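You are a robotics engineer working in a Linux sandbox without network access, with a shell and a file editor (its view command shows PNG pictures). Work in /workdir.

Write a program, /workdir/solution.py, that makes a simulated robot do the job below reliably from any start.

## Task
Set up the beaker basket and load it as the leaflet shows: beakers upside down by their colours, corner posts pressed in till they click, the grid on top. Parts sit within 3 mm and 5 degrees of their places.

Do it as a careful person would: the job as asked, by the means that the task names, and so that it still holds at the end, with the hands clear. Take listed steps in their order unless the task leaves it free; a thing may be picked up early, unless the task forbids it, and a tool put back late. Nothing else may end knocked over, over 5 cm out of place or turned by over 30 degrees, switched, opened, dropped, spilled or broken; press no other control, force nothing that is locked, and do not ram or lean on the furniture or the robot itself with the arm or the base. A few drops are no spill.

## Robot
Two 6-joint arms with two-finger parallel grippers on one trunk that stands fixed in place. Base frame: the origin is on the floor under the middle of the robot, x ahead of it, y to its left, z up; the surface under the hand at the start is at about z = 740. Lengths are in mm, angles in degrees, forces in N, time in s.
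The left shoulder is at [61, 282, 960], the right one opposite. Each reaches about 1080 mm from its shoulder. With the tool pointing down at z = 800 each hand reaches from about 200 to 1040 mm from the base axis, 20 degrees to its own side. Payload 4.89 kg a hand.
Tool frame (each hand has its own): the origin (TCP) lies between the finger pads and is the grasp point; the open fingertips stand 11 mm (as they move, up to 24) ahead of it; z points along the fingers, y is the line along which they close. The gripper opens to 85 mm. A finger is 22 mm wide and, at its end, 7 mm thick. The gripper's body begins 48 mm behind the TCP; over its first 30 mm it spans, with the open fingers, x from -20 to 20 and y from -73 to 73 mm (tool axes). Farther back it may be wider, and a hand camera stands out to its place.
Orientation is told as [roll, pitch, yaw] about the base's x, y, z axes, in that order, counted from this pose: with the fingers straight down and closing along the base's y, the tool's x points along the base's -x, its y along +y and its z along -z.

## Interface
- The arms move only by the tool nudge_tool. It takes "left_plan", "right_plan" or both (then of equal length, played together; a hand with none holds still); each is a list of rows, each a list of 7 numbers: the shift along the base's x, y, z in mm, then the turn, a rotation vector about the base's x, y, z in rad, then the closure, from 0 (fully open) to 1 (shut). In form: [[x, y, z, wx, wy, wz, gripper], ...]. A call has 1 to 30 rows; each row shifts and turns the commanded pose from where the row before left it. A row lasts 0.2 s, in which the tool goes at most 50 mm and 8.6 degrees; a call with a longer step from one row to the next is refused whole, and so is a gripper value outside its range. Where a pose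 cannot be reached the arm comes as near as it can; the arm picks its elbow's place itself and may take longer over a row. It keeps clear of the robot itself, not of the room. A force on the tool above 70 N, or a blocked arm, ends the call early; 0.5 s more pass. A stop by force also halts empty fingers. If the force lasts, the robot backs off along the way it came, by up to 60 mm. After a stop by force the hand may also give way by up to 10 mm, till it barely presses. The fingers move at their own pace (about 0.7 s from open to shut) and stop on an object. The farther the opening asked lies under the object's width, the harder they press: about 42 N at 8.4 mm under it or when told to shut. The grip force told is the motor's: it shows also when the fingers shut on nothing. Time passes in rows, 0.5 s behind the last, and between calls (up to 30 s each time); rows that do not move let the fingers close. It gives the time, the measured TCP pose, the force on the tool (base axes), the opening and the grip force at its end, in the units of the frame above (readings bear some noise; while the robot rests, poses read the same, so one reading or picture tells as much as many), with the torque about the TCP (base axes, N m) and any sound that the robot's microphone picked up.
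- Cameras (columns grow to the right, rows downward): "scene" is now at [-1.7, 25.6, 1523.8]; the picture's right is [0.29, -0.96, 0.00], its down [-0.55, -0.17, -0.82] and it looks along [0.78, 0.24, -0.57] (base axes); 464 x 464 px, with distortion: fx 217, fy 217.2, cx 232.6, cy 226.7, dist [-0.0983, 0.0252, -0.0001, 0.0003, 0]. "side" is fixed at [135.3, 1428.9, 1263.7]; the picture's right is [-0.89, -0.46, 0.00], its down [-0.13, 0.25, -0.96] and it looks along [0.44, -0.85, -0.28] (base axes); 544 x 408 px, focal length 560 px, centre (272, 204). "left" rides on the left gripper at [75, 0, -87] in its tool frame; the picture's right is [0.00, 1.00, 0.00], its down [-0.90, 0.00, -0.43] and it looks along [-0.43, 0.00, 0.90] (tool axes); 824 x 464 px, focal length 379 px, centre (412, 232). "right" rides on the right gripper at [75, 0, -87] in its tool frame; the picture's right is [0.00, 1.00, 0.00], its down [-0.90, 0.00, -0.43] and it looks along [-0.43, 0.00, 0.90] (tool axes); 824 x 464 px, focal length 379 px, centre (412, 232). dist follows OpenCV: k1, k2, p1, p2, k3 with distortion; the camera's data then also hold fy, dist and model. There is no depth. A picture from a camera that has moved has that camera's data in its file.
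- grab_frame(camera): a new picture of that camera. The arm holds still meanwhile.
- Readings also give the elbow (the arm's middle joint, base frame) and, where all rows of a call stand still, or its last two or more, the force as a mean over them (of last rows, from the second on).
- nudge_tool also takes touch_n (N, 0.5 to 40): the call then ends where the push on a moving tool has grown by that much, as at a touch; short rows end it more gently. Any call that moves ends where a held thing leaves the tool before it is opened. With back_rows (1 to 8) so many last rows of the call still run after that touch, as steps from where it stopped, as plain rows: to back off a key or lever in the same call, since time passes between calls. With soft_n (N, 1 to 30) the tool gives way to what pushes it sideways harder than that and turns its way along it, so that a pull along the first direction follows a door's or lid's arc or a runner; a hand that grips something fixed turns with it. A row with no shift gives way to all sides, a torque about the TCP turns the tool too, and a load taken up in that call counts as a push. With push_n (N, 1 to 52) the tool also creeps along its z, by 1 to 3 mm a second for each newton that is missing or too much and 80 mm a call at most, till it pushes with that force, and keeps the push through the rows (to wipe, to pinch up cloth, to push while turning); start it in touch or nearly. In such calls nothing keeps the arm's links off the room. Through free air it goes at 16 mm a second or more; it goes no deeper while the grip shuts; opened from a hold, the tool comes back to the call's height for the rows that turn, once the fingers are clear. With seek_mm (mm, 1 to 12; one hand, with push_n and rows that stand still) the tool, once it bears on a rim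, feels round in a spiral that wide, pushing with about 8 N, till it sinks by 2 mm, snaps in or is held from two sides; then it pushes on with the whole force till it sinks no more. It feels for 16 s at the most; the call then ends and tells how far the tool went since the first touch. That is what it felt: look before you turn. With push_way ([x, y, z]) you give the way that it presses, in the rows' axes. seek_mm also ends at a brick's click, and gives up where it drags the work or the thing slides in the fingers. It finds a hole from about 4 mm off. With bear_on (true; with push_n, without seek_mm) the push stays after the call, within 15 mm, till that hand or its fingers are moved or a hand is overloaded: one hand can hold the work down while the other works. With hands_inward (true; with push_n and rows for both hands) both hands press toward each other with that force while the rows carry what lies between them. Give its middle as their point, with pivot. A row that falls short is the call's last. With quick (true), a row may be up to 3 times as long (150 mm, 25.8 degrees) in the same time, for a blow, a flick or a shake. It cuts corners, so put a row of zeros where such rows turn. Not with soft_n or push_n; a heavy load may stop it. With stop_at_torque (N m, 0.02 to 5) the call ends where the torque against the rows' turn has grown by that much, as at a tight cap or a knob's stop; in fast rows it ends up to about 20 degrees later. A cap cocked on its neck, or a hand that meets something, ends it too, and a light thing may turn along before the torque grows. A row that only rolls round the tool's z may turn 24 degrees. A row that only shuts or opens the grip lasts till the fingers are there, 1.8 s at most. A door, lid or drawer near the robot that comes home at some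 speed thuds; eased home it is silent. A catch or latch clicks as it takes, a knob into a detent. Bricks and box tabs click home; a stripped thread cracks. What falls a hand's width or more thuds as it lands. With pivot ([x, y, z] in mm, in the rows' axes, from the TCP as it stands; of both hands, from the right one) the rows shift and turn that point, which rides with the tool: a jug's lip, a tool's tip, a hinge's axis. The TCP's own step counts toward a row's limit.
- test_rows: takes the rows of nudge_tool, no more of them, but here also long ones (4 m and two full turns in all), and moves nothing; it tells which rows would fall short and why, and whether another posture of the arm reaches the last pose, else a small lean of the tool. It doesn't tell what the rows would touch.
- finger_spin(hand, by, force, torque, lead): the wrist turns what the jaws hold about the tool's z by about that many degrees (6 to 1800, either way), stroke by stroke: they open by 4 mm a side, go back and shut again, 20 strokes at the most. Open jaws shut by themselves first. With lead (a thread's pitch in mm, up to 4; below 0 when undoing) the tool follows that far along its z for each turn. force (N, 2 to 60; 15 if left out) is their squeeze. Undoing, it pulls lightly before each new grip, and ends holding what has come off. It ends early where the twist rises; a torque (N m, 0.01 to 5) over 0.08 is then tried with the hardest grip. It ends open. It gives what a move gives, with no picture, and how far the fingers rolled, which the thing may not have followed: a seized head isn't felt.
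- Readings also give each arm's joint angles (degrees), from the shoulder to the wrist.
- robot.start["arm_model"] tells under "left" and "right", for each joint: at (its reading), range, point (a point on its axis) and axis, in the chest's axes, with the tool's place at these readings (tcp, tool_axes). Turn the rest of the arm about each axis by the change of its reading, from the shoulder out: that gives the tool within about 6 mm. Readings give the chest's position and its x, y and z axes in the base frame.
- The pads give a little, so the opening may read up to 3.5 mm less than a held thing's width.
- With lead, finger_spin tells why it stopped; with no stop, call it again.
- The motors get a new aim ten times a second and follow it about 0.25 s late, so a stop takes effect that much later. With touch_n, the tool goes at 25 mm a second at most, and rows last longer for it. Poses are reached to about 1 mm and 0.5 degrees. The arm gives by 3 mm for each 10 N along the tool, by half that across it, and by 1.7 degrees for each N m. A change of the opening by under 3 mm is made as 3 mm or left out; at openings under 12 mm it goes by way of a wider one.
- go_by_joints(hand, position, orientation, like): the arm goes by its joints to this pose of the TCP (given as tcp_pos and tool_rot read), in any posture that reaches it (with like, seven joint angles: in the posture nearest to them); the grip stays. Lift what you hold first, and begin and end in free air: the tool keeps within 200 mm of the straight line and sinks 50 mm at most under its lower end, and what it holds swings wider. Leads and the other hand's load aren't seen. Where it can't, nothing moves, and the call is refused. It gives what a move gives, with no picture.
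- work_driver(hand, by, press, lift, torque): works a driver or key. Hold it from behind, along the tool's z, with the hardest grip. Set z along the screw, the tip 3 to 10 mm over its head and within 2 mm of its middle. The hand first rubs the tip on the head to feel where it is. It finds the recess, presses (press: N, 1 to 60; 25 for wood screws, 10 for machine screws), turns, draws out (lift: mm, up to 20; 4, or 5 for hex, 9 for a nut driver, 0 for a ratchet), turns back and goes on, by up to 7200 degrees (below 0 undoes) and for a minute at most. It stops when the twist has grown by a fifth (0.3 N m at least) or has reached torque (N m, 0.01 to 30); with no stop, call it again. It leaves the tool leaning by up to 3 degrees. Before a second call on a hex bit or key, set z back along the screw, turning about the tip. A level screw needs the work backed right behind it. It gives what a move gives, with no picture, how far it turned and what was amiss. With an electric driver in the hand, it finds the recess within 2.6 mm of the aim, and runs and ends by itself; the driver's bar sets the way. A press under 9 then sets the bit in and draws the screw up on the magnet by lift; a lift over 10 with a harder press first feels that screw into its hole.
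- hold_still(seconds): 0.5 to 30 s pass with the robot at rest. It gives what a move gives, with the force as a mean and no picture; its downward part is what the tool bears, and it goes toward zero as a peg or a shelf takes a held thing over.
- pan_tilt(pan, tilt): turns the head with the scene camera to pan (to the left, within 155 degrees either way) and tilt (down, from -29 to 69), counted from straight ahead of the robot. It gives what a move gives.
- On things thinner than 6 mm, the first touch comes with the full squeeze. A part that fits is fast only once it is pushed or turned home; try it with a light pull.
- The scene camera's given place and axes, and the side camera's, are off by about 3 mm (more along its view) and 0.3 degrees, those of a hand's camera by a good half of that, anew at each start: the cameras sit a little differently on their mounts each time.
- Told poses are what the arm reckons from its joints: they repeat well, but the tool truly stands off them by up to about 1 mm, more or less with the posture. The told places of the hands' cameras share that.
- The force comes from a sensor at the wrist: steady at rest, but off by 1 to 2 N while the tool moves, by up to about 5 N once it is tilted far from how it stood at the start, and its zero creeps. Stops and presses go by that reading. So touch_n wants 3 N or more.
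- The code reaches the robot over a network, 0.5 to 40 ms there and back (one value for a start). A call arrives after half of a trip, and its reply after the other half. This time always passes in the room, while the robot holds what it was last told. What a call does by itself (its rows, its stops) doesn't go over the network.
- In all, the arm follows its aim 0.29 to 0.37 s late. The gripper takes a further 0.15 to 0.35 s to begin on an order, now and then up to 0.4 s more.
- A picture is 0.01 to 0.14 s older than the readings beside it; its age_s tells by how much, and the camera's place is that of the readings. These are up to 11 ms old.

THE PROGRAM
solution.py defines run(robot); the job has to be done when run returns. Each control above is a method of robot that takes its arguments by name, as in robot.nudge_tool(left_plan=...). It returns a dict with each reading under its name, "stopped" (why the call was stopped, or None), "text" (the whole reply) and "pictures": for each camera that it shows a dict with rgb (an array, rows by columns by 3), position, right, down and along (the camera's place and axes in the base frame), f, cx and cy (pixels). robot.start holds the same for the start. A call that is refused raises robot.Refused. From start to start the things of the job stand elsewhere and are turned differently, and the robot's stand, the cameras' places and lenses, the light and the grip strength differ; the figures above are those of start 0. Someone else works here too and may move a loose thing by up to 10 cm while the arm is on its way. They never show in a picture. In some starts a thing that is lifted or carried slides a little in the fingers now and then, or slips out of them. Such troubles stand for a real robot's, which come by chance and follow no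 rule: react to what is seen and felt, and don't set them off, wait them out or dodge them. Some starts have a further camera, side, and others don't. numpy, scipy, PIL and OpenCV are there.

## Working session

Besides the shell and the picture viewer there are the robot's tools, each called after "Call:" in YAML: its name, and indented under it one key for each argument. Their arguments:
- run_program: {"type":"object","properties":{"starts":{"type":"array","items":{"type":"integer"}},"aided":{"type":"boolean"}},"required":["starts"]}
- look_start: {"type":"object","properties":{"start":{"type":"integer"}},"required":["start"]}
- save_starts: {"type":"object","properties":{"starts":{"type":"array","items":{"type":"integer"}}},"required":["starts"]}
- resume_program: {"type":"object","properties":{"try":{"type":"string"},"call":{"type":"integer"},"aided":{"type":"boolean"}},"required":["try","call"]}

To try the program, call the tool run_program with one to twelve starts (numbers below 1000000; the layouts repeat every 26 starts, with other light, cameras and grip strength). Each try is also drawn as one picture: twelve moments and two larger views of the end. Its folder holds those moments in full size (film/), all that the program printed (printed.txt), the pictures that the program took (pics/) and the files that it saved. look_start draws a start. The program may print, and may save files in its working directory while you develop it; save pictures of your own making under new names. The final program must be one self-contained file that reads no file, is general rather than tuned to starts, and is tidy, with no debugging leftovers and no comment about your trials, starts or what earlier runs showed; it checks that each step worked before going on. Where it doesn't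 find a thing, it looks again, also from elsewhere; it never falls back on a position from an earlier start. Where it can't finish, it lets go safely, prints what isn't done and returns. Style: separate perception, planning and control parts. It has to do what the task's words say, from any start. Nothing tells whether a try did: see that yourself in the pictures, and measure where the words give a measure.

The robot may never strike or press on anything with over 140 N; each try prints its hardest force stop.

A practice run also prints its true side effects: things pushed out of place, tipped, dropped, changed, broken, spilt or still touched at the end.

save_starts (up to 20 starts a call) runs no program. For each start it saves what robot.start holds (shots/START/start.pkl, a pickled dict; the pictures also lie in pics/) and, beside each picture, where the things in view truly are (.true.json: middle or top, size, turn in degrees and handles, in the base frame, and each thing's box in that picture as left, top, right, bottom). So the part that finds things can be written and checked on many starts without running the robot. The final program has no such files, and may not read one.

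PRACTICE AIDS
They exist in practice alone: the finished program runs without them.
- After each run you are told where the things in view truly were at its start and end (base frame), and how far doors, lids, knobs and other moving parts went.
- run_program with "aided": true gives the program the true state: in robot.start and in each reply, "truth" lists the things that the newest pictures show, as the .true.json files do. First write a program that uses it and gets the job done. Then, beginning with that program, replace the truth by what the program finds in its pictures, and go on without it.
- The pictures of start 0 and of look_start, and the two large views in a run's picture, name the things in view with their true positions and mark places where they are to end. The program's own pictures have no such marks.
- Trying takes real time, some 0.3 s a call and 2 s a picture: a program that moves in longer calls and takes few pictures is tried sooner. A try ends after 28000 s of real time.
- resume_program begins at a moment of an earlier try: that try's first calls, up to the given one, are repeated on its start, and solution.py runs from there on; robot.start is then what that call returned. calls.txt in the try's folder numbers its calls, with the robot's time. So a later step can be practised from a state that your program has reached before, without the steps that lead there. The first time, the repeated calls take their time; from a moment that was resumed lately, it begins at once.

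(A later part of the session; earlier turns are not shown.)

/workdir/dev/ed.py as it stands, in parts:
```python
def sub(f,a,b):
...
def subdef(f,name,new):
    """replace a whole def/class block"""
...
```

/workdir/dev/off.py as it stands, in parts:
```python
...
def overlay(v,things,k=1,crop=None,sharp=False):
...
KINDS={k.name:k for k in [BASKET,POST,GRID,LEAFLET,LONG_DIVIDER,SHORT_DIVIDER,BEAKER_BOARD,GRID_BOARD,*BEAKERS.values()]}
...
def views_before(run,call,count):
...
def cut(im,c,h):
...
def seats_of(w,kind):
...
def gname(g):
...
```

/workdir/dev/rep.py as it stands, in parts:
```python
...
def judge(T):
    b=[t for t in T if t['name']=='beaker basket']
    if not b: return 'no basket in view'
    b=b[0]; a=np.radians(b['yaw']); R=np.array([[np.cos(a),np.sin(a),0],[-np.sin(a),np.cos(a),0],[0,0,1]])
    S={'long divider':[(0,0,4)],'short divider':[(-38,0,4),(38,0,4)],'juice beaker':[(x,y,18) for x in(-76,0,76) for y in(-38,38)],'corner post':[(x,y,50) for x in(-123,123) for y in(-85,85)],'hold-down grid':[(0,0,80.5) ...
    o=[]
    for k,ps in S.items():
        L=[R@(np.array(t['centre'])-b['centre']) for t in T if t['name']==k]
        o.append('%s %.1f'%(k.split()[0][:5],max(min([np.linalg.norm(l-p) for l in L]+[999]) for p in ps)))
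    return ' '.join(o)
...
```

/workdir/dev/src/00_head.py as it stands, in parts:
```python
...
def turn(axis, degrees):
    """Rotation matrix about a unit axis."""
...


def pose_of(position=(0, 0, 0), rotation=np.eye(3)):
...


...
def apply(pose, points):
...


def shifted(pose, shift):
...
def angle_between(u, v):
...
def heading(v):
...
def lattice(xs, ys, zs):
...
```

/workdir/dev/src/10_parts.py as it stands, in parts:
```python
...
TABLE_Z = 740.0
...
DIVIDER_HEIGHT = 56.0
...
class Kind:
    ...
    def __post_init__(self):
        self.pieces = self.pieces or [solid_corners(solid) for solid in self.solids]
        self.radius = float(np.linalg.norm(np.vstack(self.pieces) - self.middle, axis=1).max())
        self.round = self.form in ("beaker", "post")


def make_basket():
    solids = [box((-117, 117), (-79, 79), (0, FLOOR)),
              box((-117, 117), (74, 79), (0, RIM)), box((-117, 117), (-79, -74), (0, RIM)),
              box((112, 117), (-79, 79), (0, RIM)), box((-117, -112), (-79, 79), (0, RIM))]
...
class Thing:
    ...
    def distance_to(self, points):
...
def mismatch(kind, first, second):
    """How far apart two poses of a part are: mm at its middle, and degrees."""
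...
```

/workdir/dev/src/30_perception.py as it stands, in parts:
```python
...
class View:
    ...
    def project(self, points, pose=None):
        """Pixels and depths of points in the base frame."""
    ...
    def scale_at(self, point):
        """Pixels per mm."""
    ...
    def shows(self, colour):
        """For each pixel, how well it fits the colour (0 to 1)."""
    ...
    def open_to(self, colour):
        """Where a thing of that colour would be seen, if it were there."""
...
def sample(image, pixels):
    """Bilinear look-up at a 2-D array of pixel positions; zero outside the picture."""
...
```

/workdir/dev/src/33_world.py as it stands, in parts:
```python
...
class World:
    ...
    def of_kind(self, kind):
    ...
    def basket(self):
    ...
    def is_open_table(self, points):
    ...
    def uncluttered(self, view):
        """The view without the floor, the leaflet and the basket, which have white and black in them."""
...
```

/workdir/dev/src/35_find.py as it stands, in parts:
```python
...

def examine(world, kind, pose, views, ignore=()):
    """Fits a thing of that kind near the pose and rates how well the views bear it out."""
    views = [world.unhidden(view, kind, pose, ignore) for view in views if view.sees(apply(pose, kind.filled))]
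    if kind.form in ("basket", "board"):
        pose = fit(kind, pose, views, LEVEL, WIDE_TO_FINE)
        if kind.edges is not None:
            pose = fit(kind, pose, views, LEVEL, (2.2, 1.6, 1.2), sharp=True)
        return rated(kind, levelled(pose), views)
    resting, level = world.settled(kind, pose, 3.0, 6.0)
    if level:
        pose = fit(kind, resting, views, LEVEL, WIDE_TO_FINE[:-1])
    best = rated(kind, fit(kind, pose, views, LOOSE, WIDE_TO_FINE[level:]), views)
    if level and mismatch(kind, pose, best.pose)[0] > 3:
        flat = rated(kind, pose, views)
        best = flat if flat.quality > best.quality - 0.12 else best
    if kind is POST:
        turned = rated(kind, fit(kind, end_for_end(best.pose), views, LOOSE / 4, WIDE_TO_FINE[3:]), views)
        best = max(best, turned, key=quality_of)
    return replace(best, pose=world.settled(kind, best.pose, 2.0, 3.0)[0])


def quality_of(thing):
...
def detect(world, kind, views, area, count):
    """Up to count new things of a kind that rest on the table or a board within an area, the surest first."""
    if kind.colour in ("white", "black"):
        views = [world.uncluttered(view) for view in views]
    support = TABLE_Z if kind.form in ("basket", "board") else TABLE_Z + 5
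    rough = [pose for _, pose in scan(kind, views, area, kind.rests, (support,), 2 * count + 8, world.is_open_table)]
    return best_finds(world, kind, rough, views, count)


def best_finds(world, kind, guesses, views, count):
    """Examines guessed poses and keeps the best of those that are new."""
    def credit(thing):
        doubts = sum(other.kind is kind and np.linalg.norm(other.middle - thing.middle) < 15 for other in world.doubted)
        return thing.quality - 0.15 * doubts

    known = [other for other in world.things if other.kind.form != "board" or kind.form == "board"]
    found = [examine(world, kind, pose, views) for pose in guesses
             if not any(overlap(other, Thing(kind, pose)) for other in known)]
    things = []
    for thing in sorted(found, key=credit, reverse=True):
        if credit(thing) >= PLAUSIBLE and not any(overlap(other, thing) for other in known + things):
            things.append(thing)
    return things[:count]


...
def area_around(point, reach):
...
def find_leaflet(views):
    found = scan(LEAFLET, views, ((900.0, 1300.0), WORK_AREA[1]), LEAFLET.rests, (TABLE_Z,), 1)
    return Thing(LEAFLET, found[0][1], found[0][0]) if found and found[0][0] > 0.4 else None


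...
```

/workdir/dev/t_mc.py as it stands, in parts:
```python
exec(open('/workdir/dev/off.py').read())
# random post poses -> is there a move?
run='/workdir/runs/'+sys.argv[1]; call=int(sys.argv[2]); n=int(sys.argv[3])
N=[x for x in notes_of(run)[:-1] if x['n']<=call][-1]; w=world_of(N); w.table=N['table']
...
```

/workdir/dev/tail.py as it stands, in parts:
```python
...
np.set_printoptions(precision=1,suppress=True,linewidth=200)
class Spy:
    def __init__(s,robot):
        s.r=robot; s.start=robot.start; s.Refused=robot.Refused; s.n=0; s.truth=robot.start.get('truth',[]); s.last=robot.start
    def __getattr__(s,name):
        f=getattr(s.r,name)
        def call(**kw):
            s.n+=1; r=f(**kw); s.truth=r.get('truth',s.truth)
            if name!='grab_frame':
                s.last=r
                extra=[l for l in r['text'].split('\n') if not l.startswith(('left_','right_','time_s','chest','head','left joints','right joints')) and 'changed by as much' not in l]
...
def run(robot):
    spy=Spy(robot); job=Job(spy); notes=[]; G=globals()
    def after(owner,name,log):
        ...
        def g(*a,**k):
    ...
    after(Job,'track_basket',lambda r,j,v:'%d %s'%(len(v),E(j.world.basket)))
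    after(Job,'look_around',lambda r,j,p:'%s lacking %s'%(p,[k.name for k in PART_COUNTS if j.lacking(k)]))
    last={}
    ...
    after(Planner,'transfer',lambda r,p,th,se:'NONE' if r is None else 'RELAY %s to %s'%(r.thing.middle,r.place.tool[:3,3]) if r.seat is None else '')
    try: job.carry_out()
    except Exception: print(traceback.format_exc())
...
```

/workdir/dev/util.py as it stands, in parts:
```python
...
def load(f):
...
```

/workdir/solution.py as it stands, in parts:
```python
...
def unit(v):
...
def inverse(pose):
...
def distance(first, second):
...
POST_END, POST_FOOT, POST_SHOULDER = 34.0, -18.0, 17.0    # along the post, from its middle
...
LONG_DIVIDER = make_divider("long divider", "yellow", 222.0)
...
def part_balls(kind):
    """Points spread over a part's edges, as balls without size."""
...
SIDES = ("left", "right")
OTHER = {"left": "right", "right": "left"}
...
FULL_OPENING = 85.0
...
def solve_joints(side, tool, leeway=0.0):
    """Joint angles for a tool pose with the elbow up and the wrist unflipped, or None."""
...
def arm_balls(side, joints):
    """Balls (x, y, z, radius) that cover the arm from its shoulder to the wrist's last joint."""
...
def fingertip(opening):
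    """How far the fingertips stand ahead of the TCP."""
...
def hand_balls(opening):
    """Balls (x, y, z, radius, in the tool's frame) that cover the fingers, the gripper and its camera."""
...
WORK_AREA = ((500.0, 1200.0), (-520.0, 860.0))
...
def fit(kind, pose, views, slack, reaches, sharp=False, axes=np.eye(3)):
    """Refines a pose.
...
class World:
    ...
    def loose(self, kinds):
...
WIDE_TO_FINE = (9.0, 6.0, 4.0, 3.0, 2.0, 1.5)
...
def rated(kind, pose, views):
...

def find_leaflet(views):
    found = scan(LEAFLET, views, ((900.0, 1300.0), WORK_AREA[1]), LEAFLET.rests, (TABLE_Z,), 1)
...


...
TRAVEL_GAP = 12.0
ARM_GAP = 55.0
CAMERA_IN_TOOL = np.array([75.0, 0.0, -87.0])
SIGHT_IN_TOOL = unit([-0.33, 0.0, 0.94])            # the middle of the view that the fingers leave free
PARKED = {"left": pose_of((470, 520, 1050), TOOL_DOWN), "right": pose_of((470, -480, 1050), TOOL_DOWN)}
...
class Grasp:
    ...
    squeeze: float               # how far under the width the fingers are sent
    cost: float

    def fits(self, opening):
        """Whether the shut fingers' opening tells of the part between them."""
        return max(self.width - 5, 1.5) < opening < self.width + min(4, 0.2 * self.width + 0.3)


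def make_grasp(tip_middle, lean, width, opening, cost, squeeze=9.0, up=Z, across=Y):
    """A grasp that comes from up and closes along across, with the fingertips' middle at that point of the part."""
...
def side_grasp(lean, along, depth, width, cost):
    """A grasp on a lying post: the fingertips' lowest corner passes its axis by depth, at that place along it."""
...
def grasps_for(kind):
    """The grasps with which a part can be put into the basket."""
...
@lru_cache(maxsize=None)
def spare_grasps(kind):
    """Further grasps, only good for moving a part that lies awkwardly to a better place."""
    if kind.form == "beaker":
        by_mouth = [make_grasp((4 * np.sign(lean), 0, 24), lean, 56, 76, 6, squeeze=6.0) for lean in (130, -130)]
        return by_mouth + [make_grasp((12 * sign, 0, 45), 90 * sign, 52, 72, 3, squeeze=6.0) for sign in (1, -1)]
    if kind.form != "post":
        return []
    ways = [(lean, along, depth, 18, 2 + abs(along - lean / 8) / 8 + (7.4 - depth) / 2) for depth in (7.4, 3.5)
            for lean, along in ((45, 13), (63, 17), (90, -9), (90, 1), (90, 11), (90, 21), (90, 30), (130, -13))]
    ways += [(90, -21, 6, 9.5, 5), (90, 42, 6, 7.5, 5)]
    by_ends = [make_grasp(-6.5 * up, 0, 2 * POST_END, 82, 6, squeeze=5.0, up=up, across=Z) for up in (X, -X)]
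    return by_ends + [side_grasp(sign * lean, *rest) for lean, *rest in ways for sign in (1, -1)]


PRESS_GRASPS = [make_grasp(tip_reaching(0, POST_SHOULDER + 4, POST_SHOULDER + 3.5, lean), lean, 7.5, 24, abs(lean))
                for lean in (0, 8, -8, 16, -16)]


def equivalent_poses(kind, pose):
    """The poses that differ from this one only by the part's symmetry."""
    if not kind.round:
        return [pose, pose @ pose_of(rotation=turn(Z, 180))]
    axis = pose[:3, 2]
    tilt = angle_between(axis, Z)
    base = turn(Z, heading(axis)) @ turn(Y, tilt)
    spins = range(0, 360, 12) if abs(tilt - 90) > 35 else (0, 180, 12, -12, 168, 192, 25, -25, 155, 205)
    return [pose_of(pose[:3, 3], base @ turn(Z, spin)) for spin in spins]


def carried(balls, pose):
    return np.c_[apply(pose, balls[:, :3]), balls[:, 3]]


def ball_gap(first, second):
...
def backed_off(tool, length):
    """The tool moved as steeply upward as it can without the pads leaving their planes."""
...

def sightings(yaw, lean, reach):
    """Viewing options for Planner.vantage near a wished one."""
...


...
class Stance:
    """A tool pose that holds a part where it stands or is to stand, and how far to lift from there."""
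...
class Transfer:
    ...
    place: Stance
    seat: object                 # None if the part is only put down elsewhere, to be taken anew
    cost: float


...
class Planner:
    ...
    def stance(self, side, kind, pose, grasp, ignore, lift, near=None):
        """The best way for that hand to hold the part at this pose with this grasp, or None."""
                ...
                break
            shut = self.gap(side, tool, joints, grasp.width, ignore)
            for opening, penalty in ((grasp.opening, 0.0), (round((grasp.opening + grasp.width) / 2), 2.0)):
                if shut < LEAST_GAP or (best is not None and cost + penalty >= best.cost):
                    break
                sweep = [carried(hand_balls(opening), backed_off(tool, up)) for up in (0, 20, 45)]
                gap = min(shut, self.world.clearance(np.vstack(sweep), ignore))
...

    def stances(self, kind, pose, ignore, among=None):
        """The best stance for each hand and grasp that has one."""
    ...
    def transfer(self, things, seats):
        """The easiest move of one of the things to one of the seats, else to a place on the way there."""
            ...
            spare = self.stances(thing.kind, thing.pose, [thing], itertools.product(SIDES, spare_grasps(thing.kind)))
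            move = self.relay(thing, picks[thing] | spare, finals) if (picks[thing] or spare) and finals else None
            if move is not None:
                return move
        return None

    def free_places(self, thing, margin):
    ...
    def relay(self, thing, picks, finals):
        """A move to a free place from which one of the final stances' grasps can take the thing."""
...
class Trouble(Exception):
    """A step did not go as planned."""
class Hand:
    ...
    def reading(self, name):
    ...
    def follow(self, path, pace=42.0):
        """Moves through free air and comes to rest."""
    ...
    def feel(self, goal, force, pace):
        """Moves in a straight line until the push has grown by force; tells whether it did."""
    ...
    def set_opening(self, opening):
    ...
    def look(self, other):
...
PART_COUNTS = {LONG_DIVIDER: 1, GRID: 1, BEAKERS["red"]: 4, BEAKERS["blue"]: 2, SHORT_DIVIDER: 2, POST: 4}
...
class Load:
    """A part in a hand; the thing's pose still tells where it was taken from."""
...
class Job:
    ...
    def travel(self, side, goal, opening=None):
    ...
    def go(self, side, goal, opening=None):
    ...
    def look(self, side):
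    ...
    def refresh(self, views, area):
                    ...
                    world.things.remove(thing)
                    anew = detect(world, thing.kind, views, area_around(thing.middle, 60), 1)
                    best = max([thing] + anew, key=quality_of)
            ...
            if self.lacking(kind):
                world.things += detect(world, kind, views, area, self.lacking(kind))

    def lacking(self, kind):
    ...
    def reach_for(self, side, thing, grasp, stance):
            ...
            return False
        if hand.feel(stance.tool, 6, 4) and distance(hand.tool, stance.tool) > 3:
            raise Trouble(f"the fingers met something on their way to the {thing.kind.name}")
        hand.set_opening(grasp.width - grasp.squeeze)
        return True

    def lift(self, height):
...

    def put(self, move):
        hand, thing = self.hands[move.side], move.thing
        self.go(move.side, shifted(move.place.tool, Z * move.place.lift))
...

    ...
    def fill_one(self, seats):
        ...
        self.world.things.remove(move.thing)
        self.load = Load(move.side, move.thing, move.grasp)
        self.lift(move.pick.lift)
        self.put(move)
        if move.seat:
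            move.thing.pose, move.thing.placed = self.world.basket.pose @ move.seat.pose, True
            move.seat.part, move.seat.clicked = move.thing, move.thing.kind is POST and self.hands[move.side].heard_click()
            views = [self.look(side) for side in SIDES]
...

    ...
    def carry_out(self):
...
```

View /tmp/a.png

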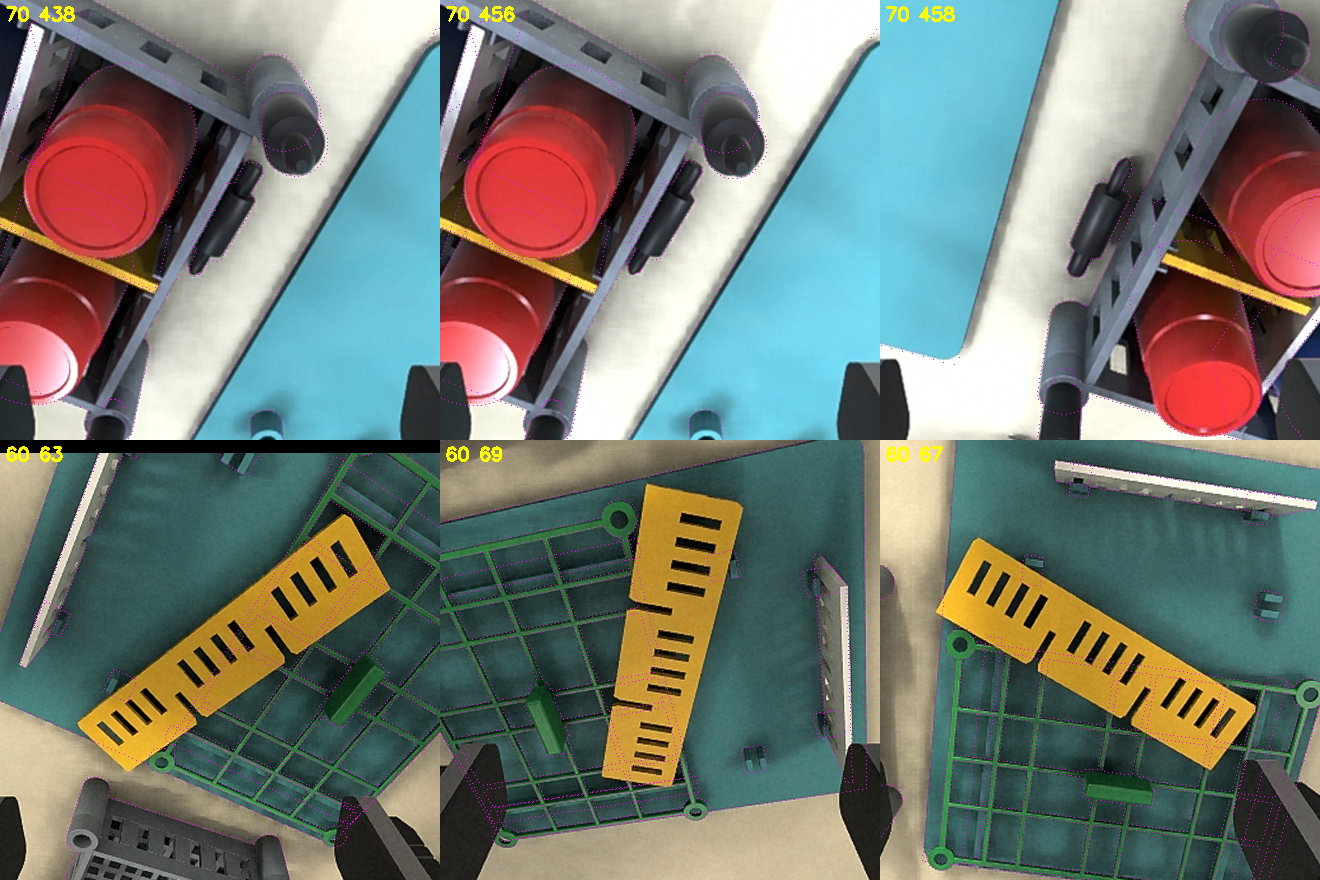

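```bash
cd /workdir; export OMP_NUM_THREADS=1; cp -r dev/src dev/src_v14; cat > /tmp/e.py <<'E'
exec(open('/workdir/dev/ed.py').read())
subdef('30','scan','''
def colour_evidence(kind, views, blur=1.3):
    """A function that tells, for a 2-D array of points, how well the views agree that they have the kind's colour."""
    images = []
    for view in views:
        known = view.open_to(kind.colour)
        images.append(cv2.GaussianBlur(np.dstack([view.shows(kind.colour) * known, known]), (0, 0), blur))

    def evidence(points):
        total = sum(sample(image, view.project(points)[0]) for view, image in zip(views, images))
        return (total[..., 0] / (total[..., 1] + 0.15)) ** (1 if kind.form in ("grid", "leaflet") else 2)

    return evidence


def scan(kind, views, area, support, count, allowed=None, cell=3.0):
    """The best rough poses of a thing that rests at a height, within the allowed places of an area: (score, pose)."""
    margin = int((kind.radius + 25) / cell)
    xs, ys = (np.arange(low - margin * cell, high + margin * cell, cell) for low, high in area)
    plane = np.stack(np.meshgrid(xs, ys, [0.0], indexing="ij"), -1)[:, :, 0]
    evidence = colour_evidence(kind, views)
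    layer = lru_cache(maxsize=None)(lambda index: evidence(plane + Z * index * cell))
    shape = (len(xs) - 2 * margin, len(ys) - 2 * margin)
    best, choice, options = np.zeros(shape, np.float32), np.zeros(shape, int), []
    for rest, height, yaws in kind.rests:
        for yaw in yaws:
            rotation = turn(Z, yaw) @ rest
            centred = pose_of(Z * (support + height) - (rotation @ kind.middle) * (1, 1, 0), rotation)
            score = np.zeros(shape, np.float32)
            cells = np.round(apply(centred, kind.pattern) / cell).astype(int) + (margin, margin, 0)
            for (i, j, k), weight in zip(cells, kind.weights):
                score += layer(k)[i:i + shape[0], j:j + shape[1]] * weight
            choice[score > best] = len(options)
            best = np.maximum(best, score)
            options.append(centred)
    if allowed is not None:
        best *= allowed(plane[margin:-margin, margin:-margin].reshape(-1, 3)).reshape(shape)
    peaks = np.argwhere((best == cv2.dilate(best, np.ones((9, 9), np.uint8))) & (best > 0.14))
    peaks = sorted(peaks, key=lambda at: -best[tuple(at)])[:count]
    return [(float(best[i, j]), shifted(options[choice[i, j]], (xs[i + margin], ys[j + margin], 0)))
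            for i, j in peaks]


def scan_any_way_up(kind, views, area, count, allowed):
    """Like scan, for a thing that has fallen and may lie at any tilt and height: a random search that narrows down."""
    random = np.random.default_rng(0)
    heights = TABLE_Z + np.arange(2, 135, 5)
    space = lattice(np.arange(*area[0], 5), np.arange(*area[1], 5), heights)
    space = space[colour_evidence(kind, views, 2.5)(space.reshape(-1, len(heights), 3)).ravel() > 0.5]
    space = space[allowed(space)]
    if not len(space):
        return []

    def scores_of(middles, rotations):
        return evidence(middles[:, None] + kind.pattern @ rotations.transpose(0, 2, 1) - (rotations @ kind.middle)[:, None]) @ kind.weights

    tilts = {"grid": (35, 35), "divider": (30, 180)}.get(kind.form, (90, 180))
    middles = random.choice(space, 6000)
    rotations = Rotation.from_euler("ZYX", random.uniform(-1, 1, (6000, 3)) * (180, *tilts), degrees=True).as_matrix()
    for blur, kept in ((6.0, 200), (3.0, 120), (1.3, 60)):
        evidence = colour_evidence(kind, views, blur)
        scores = scores_of(middles, rotations)
        order = np.argsort(-scores)[:kept]
        middles, rotations, scores = middles[order], rotations[order], scores[order]
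        for spread in np.geomspace(1.5 * blur, 0.4 * blur, 60):
            steps = random.normal(0, spread, (2, kept, 3))
            moved, turned = middles + steps[0], rotations @ Rotation.from_rotvec(steps[1] / kind.levers).as_matrix()
            new = scores_of(moved, turned)
            better = new > scores
            middles[better], rotations[better], scores[better] = moved[better], turned[better], new[better]
    found = []
    for index in np.argsort(-scores):
        pose = pose_of(middles[index] - rotations[index] @ kind.middle, rotations[index])
        if scores[index] > 0.14 and all(sum(mismatch(kind, pose, other)) > 15 for _, other in found):
            found.append((float(scores[index]), pose))
    return found[:count]
''')
sub('10','''        self.round = self.form in ("beaker", "post")
''','''        self.round = self.form in ("beaker", "post")
        self.pattern = np.vstack([self.filled, self.empty])
        self.weights = np.float32([1 / len(self.filled)] * len(self.filled) + [-0.8 / len(self.empty)] * len(self.empty))
        squares = np.mean((self.pattern - self.middle) ** 2, axis=0)
        self.levers = np.sqrt(squares.sum() - squares)     # how far the pattern lies from each of its axes
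''')
sub('35','''scan(kind, views, area, kind.rests, (support,), 2 * count + 8, world.is_open_table)''','''scan(kind, views, area, support, 2 * count + 8, world.is_open_table)''')
sub('35','''LEAFLET.rests, (TABLE_Z,), 1)''','''TABLE_Z, 1)''')
sub('35','''def best_finds(''','''def detect_fallen(world, kind, views, area):
    """Like detect, for one thing that may lie any way up and on top of others."""
    def is_vacant(points):
        taken = [other.distance_to(points) < 4 for other in world.of_kind(kind)]
        return world.is_open_table(points) & ~np.any(taken, axis=0)

    if kind.colour in ("white", "black"):
        views = [world.uncluttered(view) for view in views]
    return best_finds(world, kind, [pose for _, pose in scan_any_way_up(kind, views, area, 6, is_vacant)], views, 1)


def best_finds(''')
sub('35','''def examine(world''','''def slots_down(kind, pose, views):
    """A divider's pose, turned over if the views show its row of slots on the side of its top edge."""
    def roughness(z):
        line = lattice(np.arange(-62, 62, 1.5), (0,), (z,))
        total = 0.0
        for view in views:
            pixels = view.project(apply(pose, line))[0][None]
            rgb, seen = sample(view.rgb, pixels)[0].astype(float), sample(view.open_to(kind.colour), pixels)[0]
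            total += np.abs(rgb[3:] - rgb[:-3]).sum(1) @ (seen[3:] * seen[:-3])
        return total

    if roughness(15) >= roughness(DIVIDER_HEIGHT - 15):
        return pose
    return pose @ pose_of(Z * DIVIDER_HEIGHT, turn(X, 180))


def examine(world''')
sub('35','''        best = max(best, turned, key=quality_of)
''','''        best = max(best, turned, key=quality_of)
    if kind.form == "divider" and angle_between(best.pose[:3, 2], Z) > 20:
        best.pose = slots_down(kind, best.pose, views)
''')
E
python3 /tmp/e.py; cat > dev/t_fall.py <<'E'
exec(open('/workdir/dev/off.py').read())
# run:call:kindname  -> fallen detection from the 4 views before the call
rows=[]
for arg in sys.argv[1:]:
    r,call,name=arg.split(':'); run='/workdir/runs/'+r; kind=next(k for n,k in KINDS.items() if name in n)
    V,w,N=views_before(run,int(call),4)
    tn={'beaker':'juice beaker'}.get(kind.form,kind.name)
    T=[t for t in N['truth'] if t['name']==tn]
    w.things=[t for t in w.things if t.kind is not kind or min([np.linalg.norm(t.middle-x['centre']) for x in T]+[99])<5 and not os.environ.get('ALL') or t.placed]
    T=[t for t in T if all(np.linalg.norm(o.middle-t['centre'])>6 for o in w.things)]
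    c=np.mean([v.pose[:3,3]+v.pose[:3,2]*(760-v.pose[2,3])/v.pose[2,2] for v in V],0); area=area_around(c,170)
    print(arg,'true',[(np.round(t['centre']),t['yaw'],t['tilt']) for t in T])
    for f,a in ((detect,(1,)),(detect_fallen,())):
        t0=time.time(); F=f(w,kind,V,area,*a)
        print('   ',f.__name__,'%.1fs'%(time.time()-t0),[(t.middle,'q%.2f'%t.quality,round(heading(t.pose[:3,0])),round(angle_between(t.pose[:3,2],Z))) for t in F])
    p=F[0].middle if F else np.array(T[0]['centre']) if T else c
    rows.append(np.hstack([cut(overlay(v,[(kind,t.pose) for t in F],k),v.project(p)[0]*k,170) for v in V for k in [min(3,150/(kind.radius+15)/v.scale_at(p))]]))
cv2.imwrite('/tmp/a.png',np.vstack(rows))
E
python3 dev/t_fall.py 013_start60:69:long; grep -n look_around runs/014_start{67,77,70,69}/printed.txt | head -8
```

```text
013_start60:69:long true [(array([794., 489., 765.]), -118.0, 91)]
    detect 2.6s [(array([793.9 , 489.07, 765.68]), 'q1.29', 62, 90)]
    detect_fallen 1.8s [(array([793.89, 489.07, 765.71]), 'q1.30', -118, 91)]
runs/014_start67/printed.txt:16:103 look_around [ 684.3 -168.7  910.5] lacking []
runs/014_start67/printed.txt:134:498 look_around [893.9 465.5 906.3] lacking []
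runs/014_start77/printed.txt:129:468 look_around [838.3 400.2 908.5] lacking []
runs/014_start70/printed.txt:73:297 look_around [781.9 -27.6 873.5] lacking []
runs/014_start70/printed.txt:123:454 look_around [708.6  45.5 822. ] lacking []
runs/014_start70/printed.txt:129:472 look_around [708.6  45.5 822. ] lacking []
runs/014_start70/printed.txt:135:490 look_around [708.6  45.5 822. ] lacking []
runs/014_start70/printed.txt:141:508 look_around [708.6  45.5 822. ] lacking []
```

```bash
cd /workdir; export OMP_NUM_THREADS=1; cat > /tmp/e.py <<'E'
exec(open('/workdir/dev/ed.py').read())
subdef('35','detect_fallen','')
sub('35','''\n\n\n\n\n\ndef best_finds''','''\n\n\ndef best_finds''')
subdef('35','detect','''
def detect(world, kind, views, area, count, fallen=False):
    """Up to count new things of a kind within an area, the surest first.

    Unless they may have fallen, they are taken to rest on the table or a board.
    """
    def is_vacant(points):
        taken = [other.distance_to(points) < 4 for other in world.of_kind(kind)]
        return world.is_open_table(points) & ~np.any(taken, axis=0)

    if kind.colour in ("white", "black"):
        views = [world.uncluttered(view) for view in views]
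    support = TABLE_Z if kind.form in ("basket", "board") else TABLE_Z + 5
    rough = scan(kind, views, area, support, 2 * count + 8, world.is_open_table)
    if fallen:
        rough += scan_any_way_up(kind, views, area, 6, is_vacant)
    return best_finds(world, kind, [pose for _, pose in rough], views, count)
''')
sub('60','''detect(world, thing.kind, views, area_around(thing.middle, 60), 1)''','''detect(world, thing.kind, views, area_around(thing.middle, 60), 1, fallen=True)''')
sub('60','''detect(world, kind, views, area, self.lacking(kind))''','''detect(world, kind, views, area, self.lacking(kind), fallen=area != WORK_AREA)''')
sub('40','''    cost: float

    def fits(''','''    cost: float
    bearing: float = 0.0         # for a thin edge: how far the fingertips feel on for what the part lies on

    def fits(''')
subdef('40','spare_grasps','''
def spare_grasps(kind):
    """Further grasps, only good for taking up a part that lies awkwardly, so that it can be gripped anew."""
    signs = (1, -1)
    if kind.form == "grid":
        return []
    if kind.form == "divider":
        return spare_divider_grasps((0, 25, 55, 80, 98) if kind is LONG_DIVIDER else (20, 42, 60))
    if kind.form == "beaker":
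        by_mouth = [make_grasp((4 * sign, 0, 24), 130 * sign, 56, 76, 6, squeeze=6.0) for sign in signs]
        return by_mouth + [make_grasp((12 * sign, 0, 45), 90 * sign, 52, 72, 3, squeeze=6.0) for sign in signs]
    ways = [(lean, along, depth, 18, 2 + abs(along - lean / 8) / 8 + (7.4 - depth) / 2) for depth in (7.4, 3.5)
            for lean, along in ((45, 13), (63, 17), (90, -9), (90, 1), (90, 11), (90, 21), (90, 30), (130, -13))]
    ways += [(90, -21, 6, 9.5, 5), (90, 42, 6, 7.5, 5)]
    by_ends = [make_grasp((5.3, aside, 0), 0, 2 * POST_END, 82, 6 + abs(aside) / 3, 5.0, up=-X, across=sign * Z)
               for aside in (0, 6, -6) for sign in signs]
    return by_ends + [side_grasp(sign * lean, *rest) for lean, *rest in ways for sign in signs]


def spare_divider_grasps(places):
    """Grasps on a divider that has fallen over: across its two long edges, or by its bottom edge."""
    grasps = []
    for x in {sign * place for place in places for sign in (1, -1)}:
        for roll, sign, (beyond, bearing) in itertools.product((0, 12, -12, 25, -25), (1, -1), ((6, 0), (-0.7, 4))):
            up, across = turn(X, roll) @ Y, turn(X, roll) @ Z
            depth, width = np.abs([up, across]) @ (0, 4, DIVIDER_HEIGHT)
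            tip_middle = (x, 0, DIVIDER_HEIGHT / 2) - up * (depth / 2 + beyond)
            cost = abs(x) / 30 + abs(roll) / 6 + bearing
            grasp = make_grasp(tip_middle, 0, width, round(width) + 12, cost, up=up, across=sign * across)
            grasps.append(replace(grasp, bearing=bearing))
        grasps += [make_grasp((x, 0, 16), lean, 4, 24, abs(x) / 30, up=-Z) for lean in (0, 35, -35)]
    return grasps
''')
sub('40','''    spins = range(0, 360, 12) if abs(tilt - 90) > 35 else (0, 180, 12, -12, 168, 192, 25, -25, 155, 205)
    return [pose_of(pose[:3, 3], base @ turn(Z, spin)) for spin in spins]''','''    return [pose_of(pose[:3, 3], base @ turn(Z, spin)) for spin in range(0, 360, 12)]''')
sub('40','''    axis = pose[:3, 2]
    tilt = angle_between(axis, Z)
    base = turn(Z, heading(axis)) @ turn(Y, tilt)
''','''    base = turn(Z, heading(pose[:3, 2])) @ turn(Y, angle_between(pose[:3, 2], Z))
''')
sub('40','''    seat: object                 # None if the part is only put down elsewhere, to be taken anew
    cost: float
''','''    seat: object                 # None if the part is only brought elsewhere, to be taken anew
    cost: float
    onward: object = None        # the other hand's transfer, if that takes the part over in the air
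''')
sub('40','''            move = self.relay(thing, picks[thing] | spare, finals) if (picks[thing] or spare) and finals else None
            if move is not None:
                return move
        return None
''','''            if not (spare | picks[thing] and finals):
                continue
            if thing.kind.form == "divider":
                move = self.handover(thing, spare | picks[thing], seats[0], places[seats[0]])
            else:
                move = self.relay(thing, spare | picks[thing], finals)
            if move is not None:
                return move
        return None

    def handover(self, thing, picks, seat, places):
        """A move in which one hand takes the thing up and passes it to the other, which puts it in its seat."""
        takes = [Transfer(thing, *key, stance, None, None, key[1].cost + stance.cost) for key, stance in picks.items()]
        puts = [Transfer(thing, *key, None, stance, seat, key[1].cost + stance.cost) for key, stance in places.items()]
        options = []
        for take, put in itertools.product(takes, puts):
            for hold in equivalent_poses(thing.kind, take.grasp.hold) * (take.side != put.side):
                relative = hold @ inverse(put.grasp.hold)
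                gap = ball_gap(hand_balls(take.grasp.opening), carried(hand_balls(HANDOVER_OPENING), relative))
                if gap > TRAVEL_GAP:
                    options.append((take.cost + put.cost + max(0, 35 - gap) / 5, take, put, relative))
        for _, take, put, relative in sorted(options, key=lambda option: option[0])[:60]:
            tool = self.meeting(take.side, relative, carried(part_balls(thing.kind), take.grasp.hold))
            if tool is not None:
                onward = replace(put, pick=Stance(tool @ relative, 0.0, HANDOVER_OPENING, 0.0))
                return replace(take, place=Stance(tool, 0.0, take.grasp.opening, 0.0), onward=onward)
        return None

    def meeting(self, side, relative, load):
        """A pose for a hand with a load at which the other hand can take up that pose relative to it, or None."""
        up, toward = -unit(Z + relative[:3, 2]), unit(Z - relative[:3, 2]) * (1 if side == "right" else -1)
        facing = np.array([np.cross(toward, up), toward, up])
        best = None
        for middle, yaw, lean in itertools.product(lattice((660, 760), (-130, 0, 130, 260), (930, 1010)),
                                                   (0, 25, -25), (0, 25)):
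            rotation = turn(Z, yaw) @ turn(Y, -lean) @ facing
            tool = pose_of(middle - rotation @ relative[:3, 3] / 2, rotation)
            hands = (side, tool), (OTHER[side], tool @ relative)
            joints = [solve_joints(hand, withdrawn(pose, back)) for back in (0, WITHDRAWAL) for hand, pose in hands]
            if any(angles is None for angles in joints):
                continue
            cost = sum(map(posture_cost, joints))
            if best is None or cost < best[0]:
                gaps = (self.gap(*hands[0], joints[0], FULL_OPENING, load=load), self.gap(*hands[1], joints[1], FULL_OPENING),
                        ball_gap(arm_balls(side, joints[0]), arm_balls(OTHER[side], joints[1])) - ARM_GAP)
                best = (cost, tool) if min(gaps) > 2 * TRAVEL_GAP else best
        return None if best is None else best[1]
''')
sub('40','''ARM_GAP = 55.0
''','''ARM_GAP = 55.0
HANDOVER_OPENING, WITHDRAWAL = 36, 80.0
''')
sub('40','''def sightings(yaw''','''def withdrawn(tool, length):
    return shifted(tool, -tool[:3, 2] * length)


def sightings(yaw''')
sub('40','''            shut = self.gap(side, tool, joints, grasp.width, ignore)
''','''            shut = self.gap(side, backed_off(tool, grasp.bearing), joints, grasp.width, ignore)
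''')
sub('40','''for up in (0, 20, 45)]''','''for up in (grasp.bearing, 20, 45)]''')
sub('60','''        if hand.feel(stance.tool, 6, 4) and distance(hand.tool, stance.tool) > 3:
            raise Trouble(f"the fingers met something on their way to the {thing.kind.name}")
''','''        touched = hand.feel(backed_off(stance.tool, -1.5 * grasp.bearing), 6, 4)
        if touched and hand.tool[2, 3] > stance.tool[2, 3] + 3:
            raise Trouble(f"the fingers met something on their way to the {thing.kind.name}")
        if touched and grasp.bearing:
            hand.follow([backed_off(hand.tool, fingertip(grasp.width) - fingertip(stance.opening))])
''')
sub('60','''        self.load = Load(move.side, move.thing, move.grasp)
        self.lift(move.pick.lift)
''','''        self.load = Load(move.side, move.thing, move.grasp)
        self.lift(move.pick.lift)
        if move.onward:
            self.hand_over(move)
            move = move.onward
''')
sub('60','''    def put(self, move):
''','''    def hand_over(self, move):
        """Passes the carried part to the other hand, in the air."""
        kind, onward = move.thing.kind, move.onward
        giver, taker = self.hands[move.side], self.hands[onward.side]
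        self.go(giver.side, move.place.tool)
        self.travel(taker.side, withdrawn(onward.pick.tool, WITHDRAWAL), FULL_OPENING)
        planned = move.place.tool @ move.grasp.hold
        seen = examine_held(kind, giver.tool, move.grasp.hold, [self.look(side) for side in SIDES])
        if not move.grasp.fits(giver.width):
            raise Trouble(f"the {kind.name} slipped out of the fingers")
        tool = seen.pose @ inverse(planned) @ onward.pick.tool
        taker.opening = onward.pick.opening
        taker.follow([withdrawn(tool, 35)], 20)
        if not taker.feel(tool, 4, 3):
            taker.set_opening(onward.grasp.width - onward.grasp.squeeze)
        taken = onward.grasp.fits(taker.width)
        if taken:
            self.load = Load(taker.side, move.thing, onward.grasp)
        leaving, opening = (giver, move.place.opening) if taken else (taker, onward.pick.opening)
        leaving.set_opening(opening)
        leaving.follow([withdrawn(leaving.aim, WITHDRAWAL)], 20)
        if not taken:
            raise Trouble(f"the {kind.name} could not be passed from hand to hand")

    def put(self, move):
''')
sub('35','''def find_leaflet(''','''def examine_held(kind, tool, hold, views):
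    """Like examine, for a part that is held by its edges, where it can tip as well as slide."""
    slack = np.array([6, 1, 6, 8, 8, 0.5])
    return rated(kind, fit(kind, tool @ hold, views, slack, (14.0,) + WIDE_TO_FINE, axes=tool[:3, :3]), views)


def find_leaflet(''')
sub('/workdir/dev/tail.py','''            s.n+=1; r=f(**kw); s.truth=r.get('truth',s.truth)
''','''            job=s.job; key=job and job.load and job.load.side+'_plan'
            if DROP and key in kw and 'touch_n' not in kw:
                if s.load is not job.load:
                    s.load=job.load; form=job.load.thing.kind.form; s.left=1e9
                    if s.rng.random()<DROP.get(form,0) and s.count.get(form,0)<DROP['max']: s.left=s.rng.uniform(20,DROP['far']); s.count[form]=s.count.get(form,0)+1
                rows=kw[key]; L=np.cumsum([np.linalg.norm(r[:3]) for r in rows])
                if L[-1]>s.left:
                    k=max(0,int(np.searchsorted(L,s.left))-1); s.left=1e9; g=rows[0][6]; op=1-min(85,job.load.grasp.width+8)/85
                    s.n+=1; r=f(**{key:(rows[:k]+[x[:6]+[op] for x in (rows[k:]+[[0]*7]*4)[:4]])[:30]})
                    s.n+=1; r=f(**{key:[[0]*6+[op]]*3+[[0]*6+[g]]*3}); print('   # DROP',s.n,job.load.thing.kind.name,r[key[:-4]+'tcp_pos'])
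                    return dict(r,stopped='the held thing left the tool; the commanded pose is now the measured one')
                s.left-=L[-1]
            s.n+=1; r=f(**kw); s.truth=r.get('truth',s.truth)
''')
sub('/workdir/dev/tail.py','''s.last=robot.start
''','''s.last=robot.start
        s.job=s.load=None; s.count={}; s.rng=np.random.default_rng(int(abs(sum(robot.start['left_tcp_pos']))*100)+DROP.get('seed',0))
''')
sub('/workdir/dev/tail.py','''job=Job(spy); notes''','''spy.job=job=Job(spy); notes''')
sub('/workdir/dev/tail.py','''class Spy:''','''DROP={}
class Spy:''')
sub('/workdir/dev/tail.py','''    try: job.carry_out()''','''    after(G,'examine_held',lambda r,k,tool,hold,v:'moved %.1f %.1f %s'%(*mismatch(k,r.pose,tool@hold),E(r)))
    after(Job,'reach_for',lambda r,j,s,t,g,st:g.bearing and 'edge %s w%.1f F%s'%(j.hands[s].tool[:3,3]-st.tool[:3,3],j.hands[s].width,j.hands[s].reading('ft_force')))
    try: job.carry_out()''')
sub('/workdir/dev/tail.py','''[k.name for k in PART_COUNTS if j.lacking(k)]))''','''[k.name for k in PART_COUNTS if j.lacking(k)])+''.join('\\n      odd %s %s yaw %d tilt %d'%(t['name'],t['centre'],t['yaw'],t['tilt'])+' seen %.0f off'%min(np.linalg.norm(x.middle-t['centre']) for x in j.world.things) for t in spy.truth if 'basket' not in t['name'] and (abs(t['tilt'])>8 and t['name']!='corner post' or min(np.linalg.norm(x.middle-t['centre']) for x in j.world.things)>6)))''')
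E
python3 /tmp/e.py
cat > dev/build.sh <<'E'
#!/bin/bash
# build.sh [dev [extra python line]]
cd /workdir; cat dev/src/*.py > solution.py; [ "$1" = dev ] && { cat dev/tail.py; echo; echo "$2"; } >> solution.py; python3 -c "import solution" ; rm -rf __pycache__
E
sed -i 's/for f,a in ((detect,(1,)),(detect_fallen,())):/for f,a in ((detect,(1,)),(detect,(1,True))):/' dev/t_fall.py
cat >> dev/t_fall.py <<'E'
E
cat > dev/t_plan.py <<'E'
exec(open('/workdir/dev/off.py').read())
for arg in sys.argv[1:]:
    r,call,name=arg.split(':'); run='/workdir/runs/'+r; kind=next(k for n,k in KINDS.items() if name in n)
    V,w,N=views_before(run,int(call),4); pl=Planner(w)
    if len(w.of_kind(kind))<PART_COUNTS[kind]:
        c=np.mean([v.pose[:3,3]+v.pose[:3,2]*(760-v.pose[2,3])/v.pose[2,2] for v in V],0); w.things+=detect(w,kind,V,area_around(c,170),1,True)
    for t in w.loose([kind]):
        t0=time.time(); m=pl.transfer([t],seats_of(w,kind)); print(arg,t.middle,t.pose[:3,2],'%.1fs'%(time.time()-t0))
        if not m: print('  picks',[(k[0][0],gname(k[1])) for k in pl.stances(kind,t.pose,[t],itertools.product(SIDES,grasps_for(kind)+spare_grasps(kind)))][:10])
        while m:
            print('  ',m.side,inverse(m.grasp.hold)[:3,3],'w%.0f b%.0f'%(m.grasp.width,m.grasp.bearing),'pick',m.pick.tool[:3,3],m.pick.tool[:3,2],'c%.1f'%m.pick.cost,'place',m.place.tool[:3,3],m.place.tool[:3,2],solve_joints(m.side,m.place.tool),bool(m.seat)); m=m.onward
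E
python3 dev/t_plan.py 013_start60:69:long 014_start70:440:post 013_start57:493:post
```

```text
013_start60:69:long [793.89 489.07 765.71] [ 0.89 -0.46 -0.01] 0.5s
  picks [('l', 'lean180 tip[ 0. 28.] w56'), ('l', 'lean180 tip[ 0. 28.] w56'), ('l', 'lean180 tip[ 0. 29.] w56'), ('l', 'lean180 tip[ 0. 29.] w56'), ('l', 'lean180 tip[98. 28.] w56'), ('l', 'lean180 tip[98. 28.] w56'), ('l', 'lean180 tip[-25.  28.] w56'), ('l', 'lean180 tip[-25.  28.] w56'), ('l', 'lean180 tip[-25.  29.] w56'), ('l', 'lean180 tip[-25.  29.] w56')]
014_start70:440:post [809.78  35.58 749.  ] [-1.    0.01 -0.  ] 16.4s
   right [-11.48  -6.     0.  ] w68 b0 pick [809.73  28.64 759.94] [ 0.01  0.87 -0.5 ] c7.2 place [778.26 -76.99 769.48] [-0.1   0.18 -0.98] [ 12.35  54.98  64.2  115.5   78.57  71.98] False
013_start57:493:post [ 660.97 -143.2   756.75] [-0.41 -0.91  0.  ] 11.9s
   left [-11.48   0.     0.  ] w68 b0 pick [ 660.97 -143.2   768.23] [-0. -0. -1.] c0.1 place [780.   -13.   768.48] [-0. -0. -1.] [ 21.88  60.65  53.08 113.73  90.    -8.12] False
```

```bash
cd /workdir; export OMP_NUM_THREADS=1; cat > /tmp/t.py <<'E'
exec(open('/workdir/dev/off.py').read())
kind=LONG_DIVIDER
for g in spare_grasps(kind):
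    t=inverse(g.hold)
    if g.bearing and abs(g.width-56)<.01 and t[0,3]>=0:
        print(t[:3,3],t[:3,0],[[round(ball_gap(hand_balls(g.opening),carried(hand_balls(36),h@inverse(p.hold)))) for p in grasps_for(kind)] for h in equivalent_poses(kind,g.hold)])
V,w,N=views_before('/workdir/runs/013_start60',69,4); pl=Planner(w)
for g in spare_grasps(kind):
    t=inverse(g.hold)
    if g.bearing and abs(g.width-56)<.01 and t[0,3]==98:
        for h in equivalent_poses(kind,g.hold):
            print([pl.meeting(s,h@inverse(grasps_for(kind)[0].hold),carried(part_balls(kind),g.hold)) is not None for s in SIDES])
s=seats_of(w,kind)[0]; print(w.basket.pose[:3,3],[(k[0],gname(k[1])) for k in pl.stances(kind,w.basket.pose@s.pose,[])])
E
python3 /tmp/t.py
```

```text
[ 0.  18.5 28. ] [1. 0. 0.] [[-12, -9, -9, -4, -4], [-12, -9, -9, -4, -4]]
[ 0.  18.5 28. ] [-1.  0.  0.] [[-12, -9, -9, -4, -4], [-12, -9, -9, -4, -4]]
[98.  18.5 28. ] [1. 0. 0.] [[65, 73, 57, 73, 41], [61, 46, 73, 30, 73]]
[98.  18.5 28. ] [-1.  0.  0.] [[65, 69, 57, 70, 41], [61, 46, 69, 30, 70]]
[80.  18.5 28. ] [1. 0. 0.] [[48, 57, 41, 57, 33], [48, 41, 57, 33, 57]]
[80.  18.5 28. ] [-1.  0.  0.] [[48, 57, 41, 57, 33], [48, 41, 57, 33, 57]]
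[55.  18.5 28. ] [1. 0. 0.] [[27, 35, 21, 35, 13], [27, 21, 35, 13, 35]]
[55.  18.5 28. ] [-1.  0.  0.] [[27, 35, 21, 35, 13], [27, 21, 35, 13, 35]]
[25.  18.5 28. ] [1. 0. 0.] [[3, 6, -3, 8, -10], [3, -3, 6, -10, 8]]
[25.  18.5 28. ] [-1.  0.  0.] [[3, 6, -3, 8, -10], [3, -3, 6, -10, 8]]
[True, True]
[True, True]
[True, True]
[True, True]
[837.74 207.47 740.  ] [('left', 'lean0 tip[ 0. 37.] w4'), ('left', 'lean12 tip[ 2. 39.] w4'), ('left', 'lean-12 tip[-2. 39.] w4'), ('left', 'lean24 tip[ 3. 41.] w4'), ('left', 'lean-24 tip[-3. 41.] w4')]
```

```bash
cd /workdir; export OMP_NUM_THREADS=1; cat > /tmp/e.py <<'E'
exec(open('/workdir/dev/ed.py').read())
subdef('40','handover','''
    def handover(self, thing, picks, seat, places):
        """A move in which a divider gets to its seat by passing from hand to hand, once or twice."""
        takes = [Transfer(thing, *key, stance, None, None, key[1].cost + stance.cost) for key, stance in picks.items()]
        puts = [Transfer(thing, *key, None, stance, seat, key[1].cost + stance.cost) for key, stance in places.items()]
        between = (self.passing([Transfer(thing, side, grasp, None, None, None, 0.0)], puts)
                   for side in SIDES for grasp in divider_end_grasps(thing.kind))
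        return self.passing(takes, puts) or self.passing(takes, filter(None, between))

    def passing(self, takes, puts):
        """The easiest of the first transfers that one of the second can carry on from, joined to that; or None."""
        options = []
        for take, put in itertools.product(takes, puts):
            for hold in equivalent_poses(take.thing.kind, take.grasp.hold) if take.side != put.side else ():
                relative = hold @ inverse(put.grasp.hold)
                gap = ball_gap(hand_balls(take.grasp.opening), carried(hand_balls(HANDOVER_OPENING), relative))
                if gap > TRAVEL_GAP:
                    options.append((take.cost + put.cost + max(0, 35 - gap) / 5, take, put, relative))
        for _, take, put, relative in sorted(options, key=lambda option: option[0])[:60]:
            tool = self.meeting(take.side, relative, carried(part_balls(take.thing.kind), take.grasp.hold))
            if tool is not None:
                onward = replace(put, pick=Stance(tool @ relative, 0.0, HANDOVER_OPENING, 0.0))
                return replace(take, place=Stance(tool, 0.0, take.grasp.opening, 0.0), onward=onward)
        return None
''')
sub('40','''        return spare_divider_grasps((0, 25, 55, 80, 98) if kind is LONG_DIVIDER else (20, 42, 60))
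''','''        return divider_end_grasps(kind) + divider_edge_grasps(kind)
''')
sub('40','''def spare_divider_grasps(places):
    """Grasps on a divider that has fallen over: across its two long edges, or by its bottom edge."""
    grasps = []
    for x in {sign * place for place in places for sign in (1, -1)}:
''','''def divider_end_grasps(kind):
    half = kind.solids[0][2][0]
    return [make_grasp(kind.middle + end * (half - 20), 0, 4, 24, 3, up=end) for end in (X, -X)]


def divider_edge_grasps(kind):
    """Grasps on a divider that has fallen over: across its two long edges, or by its bottom edge."""
    grasps, farthest = [], kind.solids[0][2][0] - 13
    for x in np.linspace(-farthest, farthest, 9):
''')
sub('60','''        if move.onward:
''','''        while move.onward:
''')
E
python3 /tmp/e.py; python3 dev/t_plan.py 013_start60:69:long; sed -n 50,58p runs/013_start60/calls.txt | cut -c1-100; dev/build.sh dev 'MAX_TROUBLES=5; MAX_MOVES=5'
```

```text
013_start60:69:long [793.89 489.07 765.71] [ 0.89 -0.46 -0.01] 0.8s
   left [ 0.  18.5 28. ] w56 b4 pick [794.1  489.12 784.21] [-0.01 -0.   -1.  ] c3.2 place [640.   -87.12 895.77] [ 0.3  -0.64 -0.71] [ 22.26  37.43 100.2  173.93  61.32 -33.16] False
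   right [115.32   0.    28.  ] w4 b0 pick [ 680.   -172.88  964.23] [-0.3   0.64 -0.71] c0.0 place [ 682.21 -177.63  958.99] [-0.3   0.64 -0.71] [-3.83 33.05 78.29 85.59 51.72 52.1 ] False
   left [ 0.    0.   61.32] w4 b0 pick [637.79 -82.37 901.01] [ 0.3  -0.64 -0.71] c0.0 place [837.74 207.47 809.32] [ 0.  0. -1.] [  5.75  52.95  61.88 114.84  90.   -83.92] True
50 119.2 s nudge_tool
51 121.1 s nudge_tool
52 122.6 s nudge_tool
53 124.3 s nudge_tool
54 126.5 s nudge_tool
55 128.2 s nudge_tool
56 133.0 s nudge_tool
57 133.0 s grab_frame
58 136.2 s nudge_tool
```

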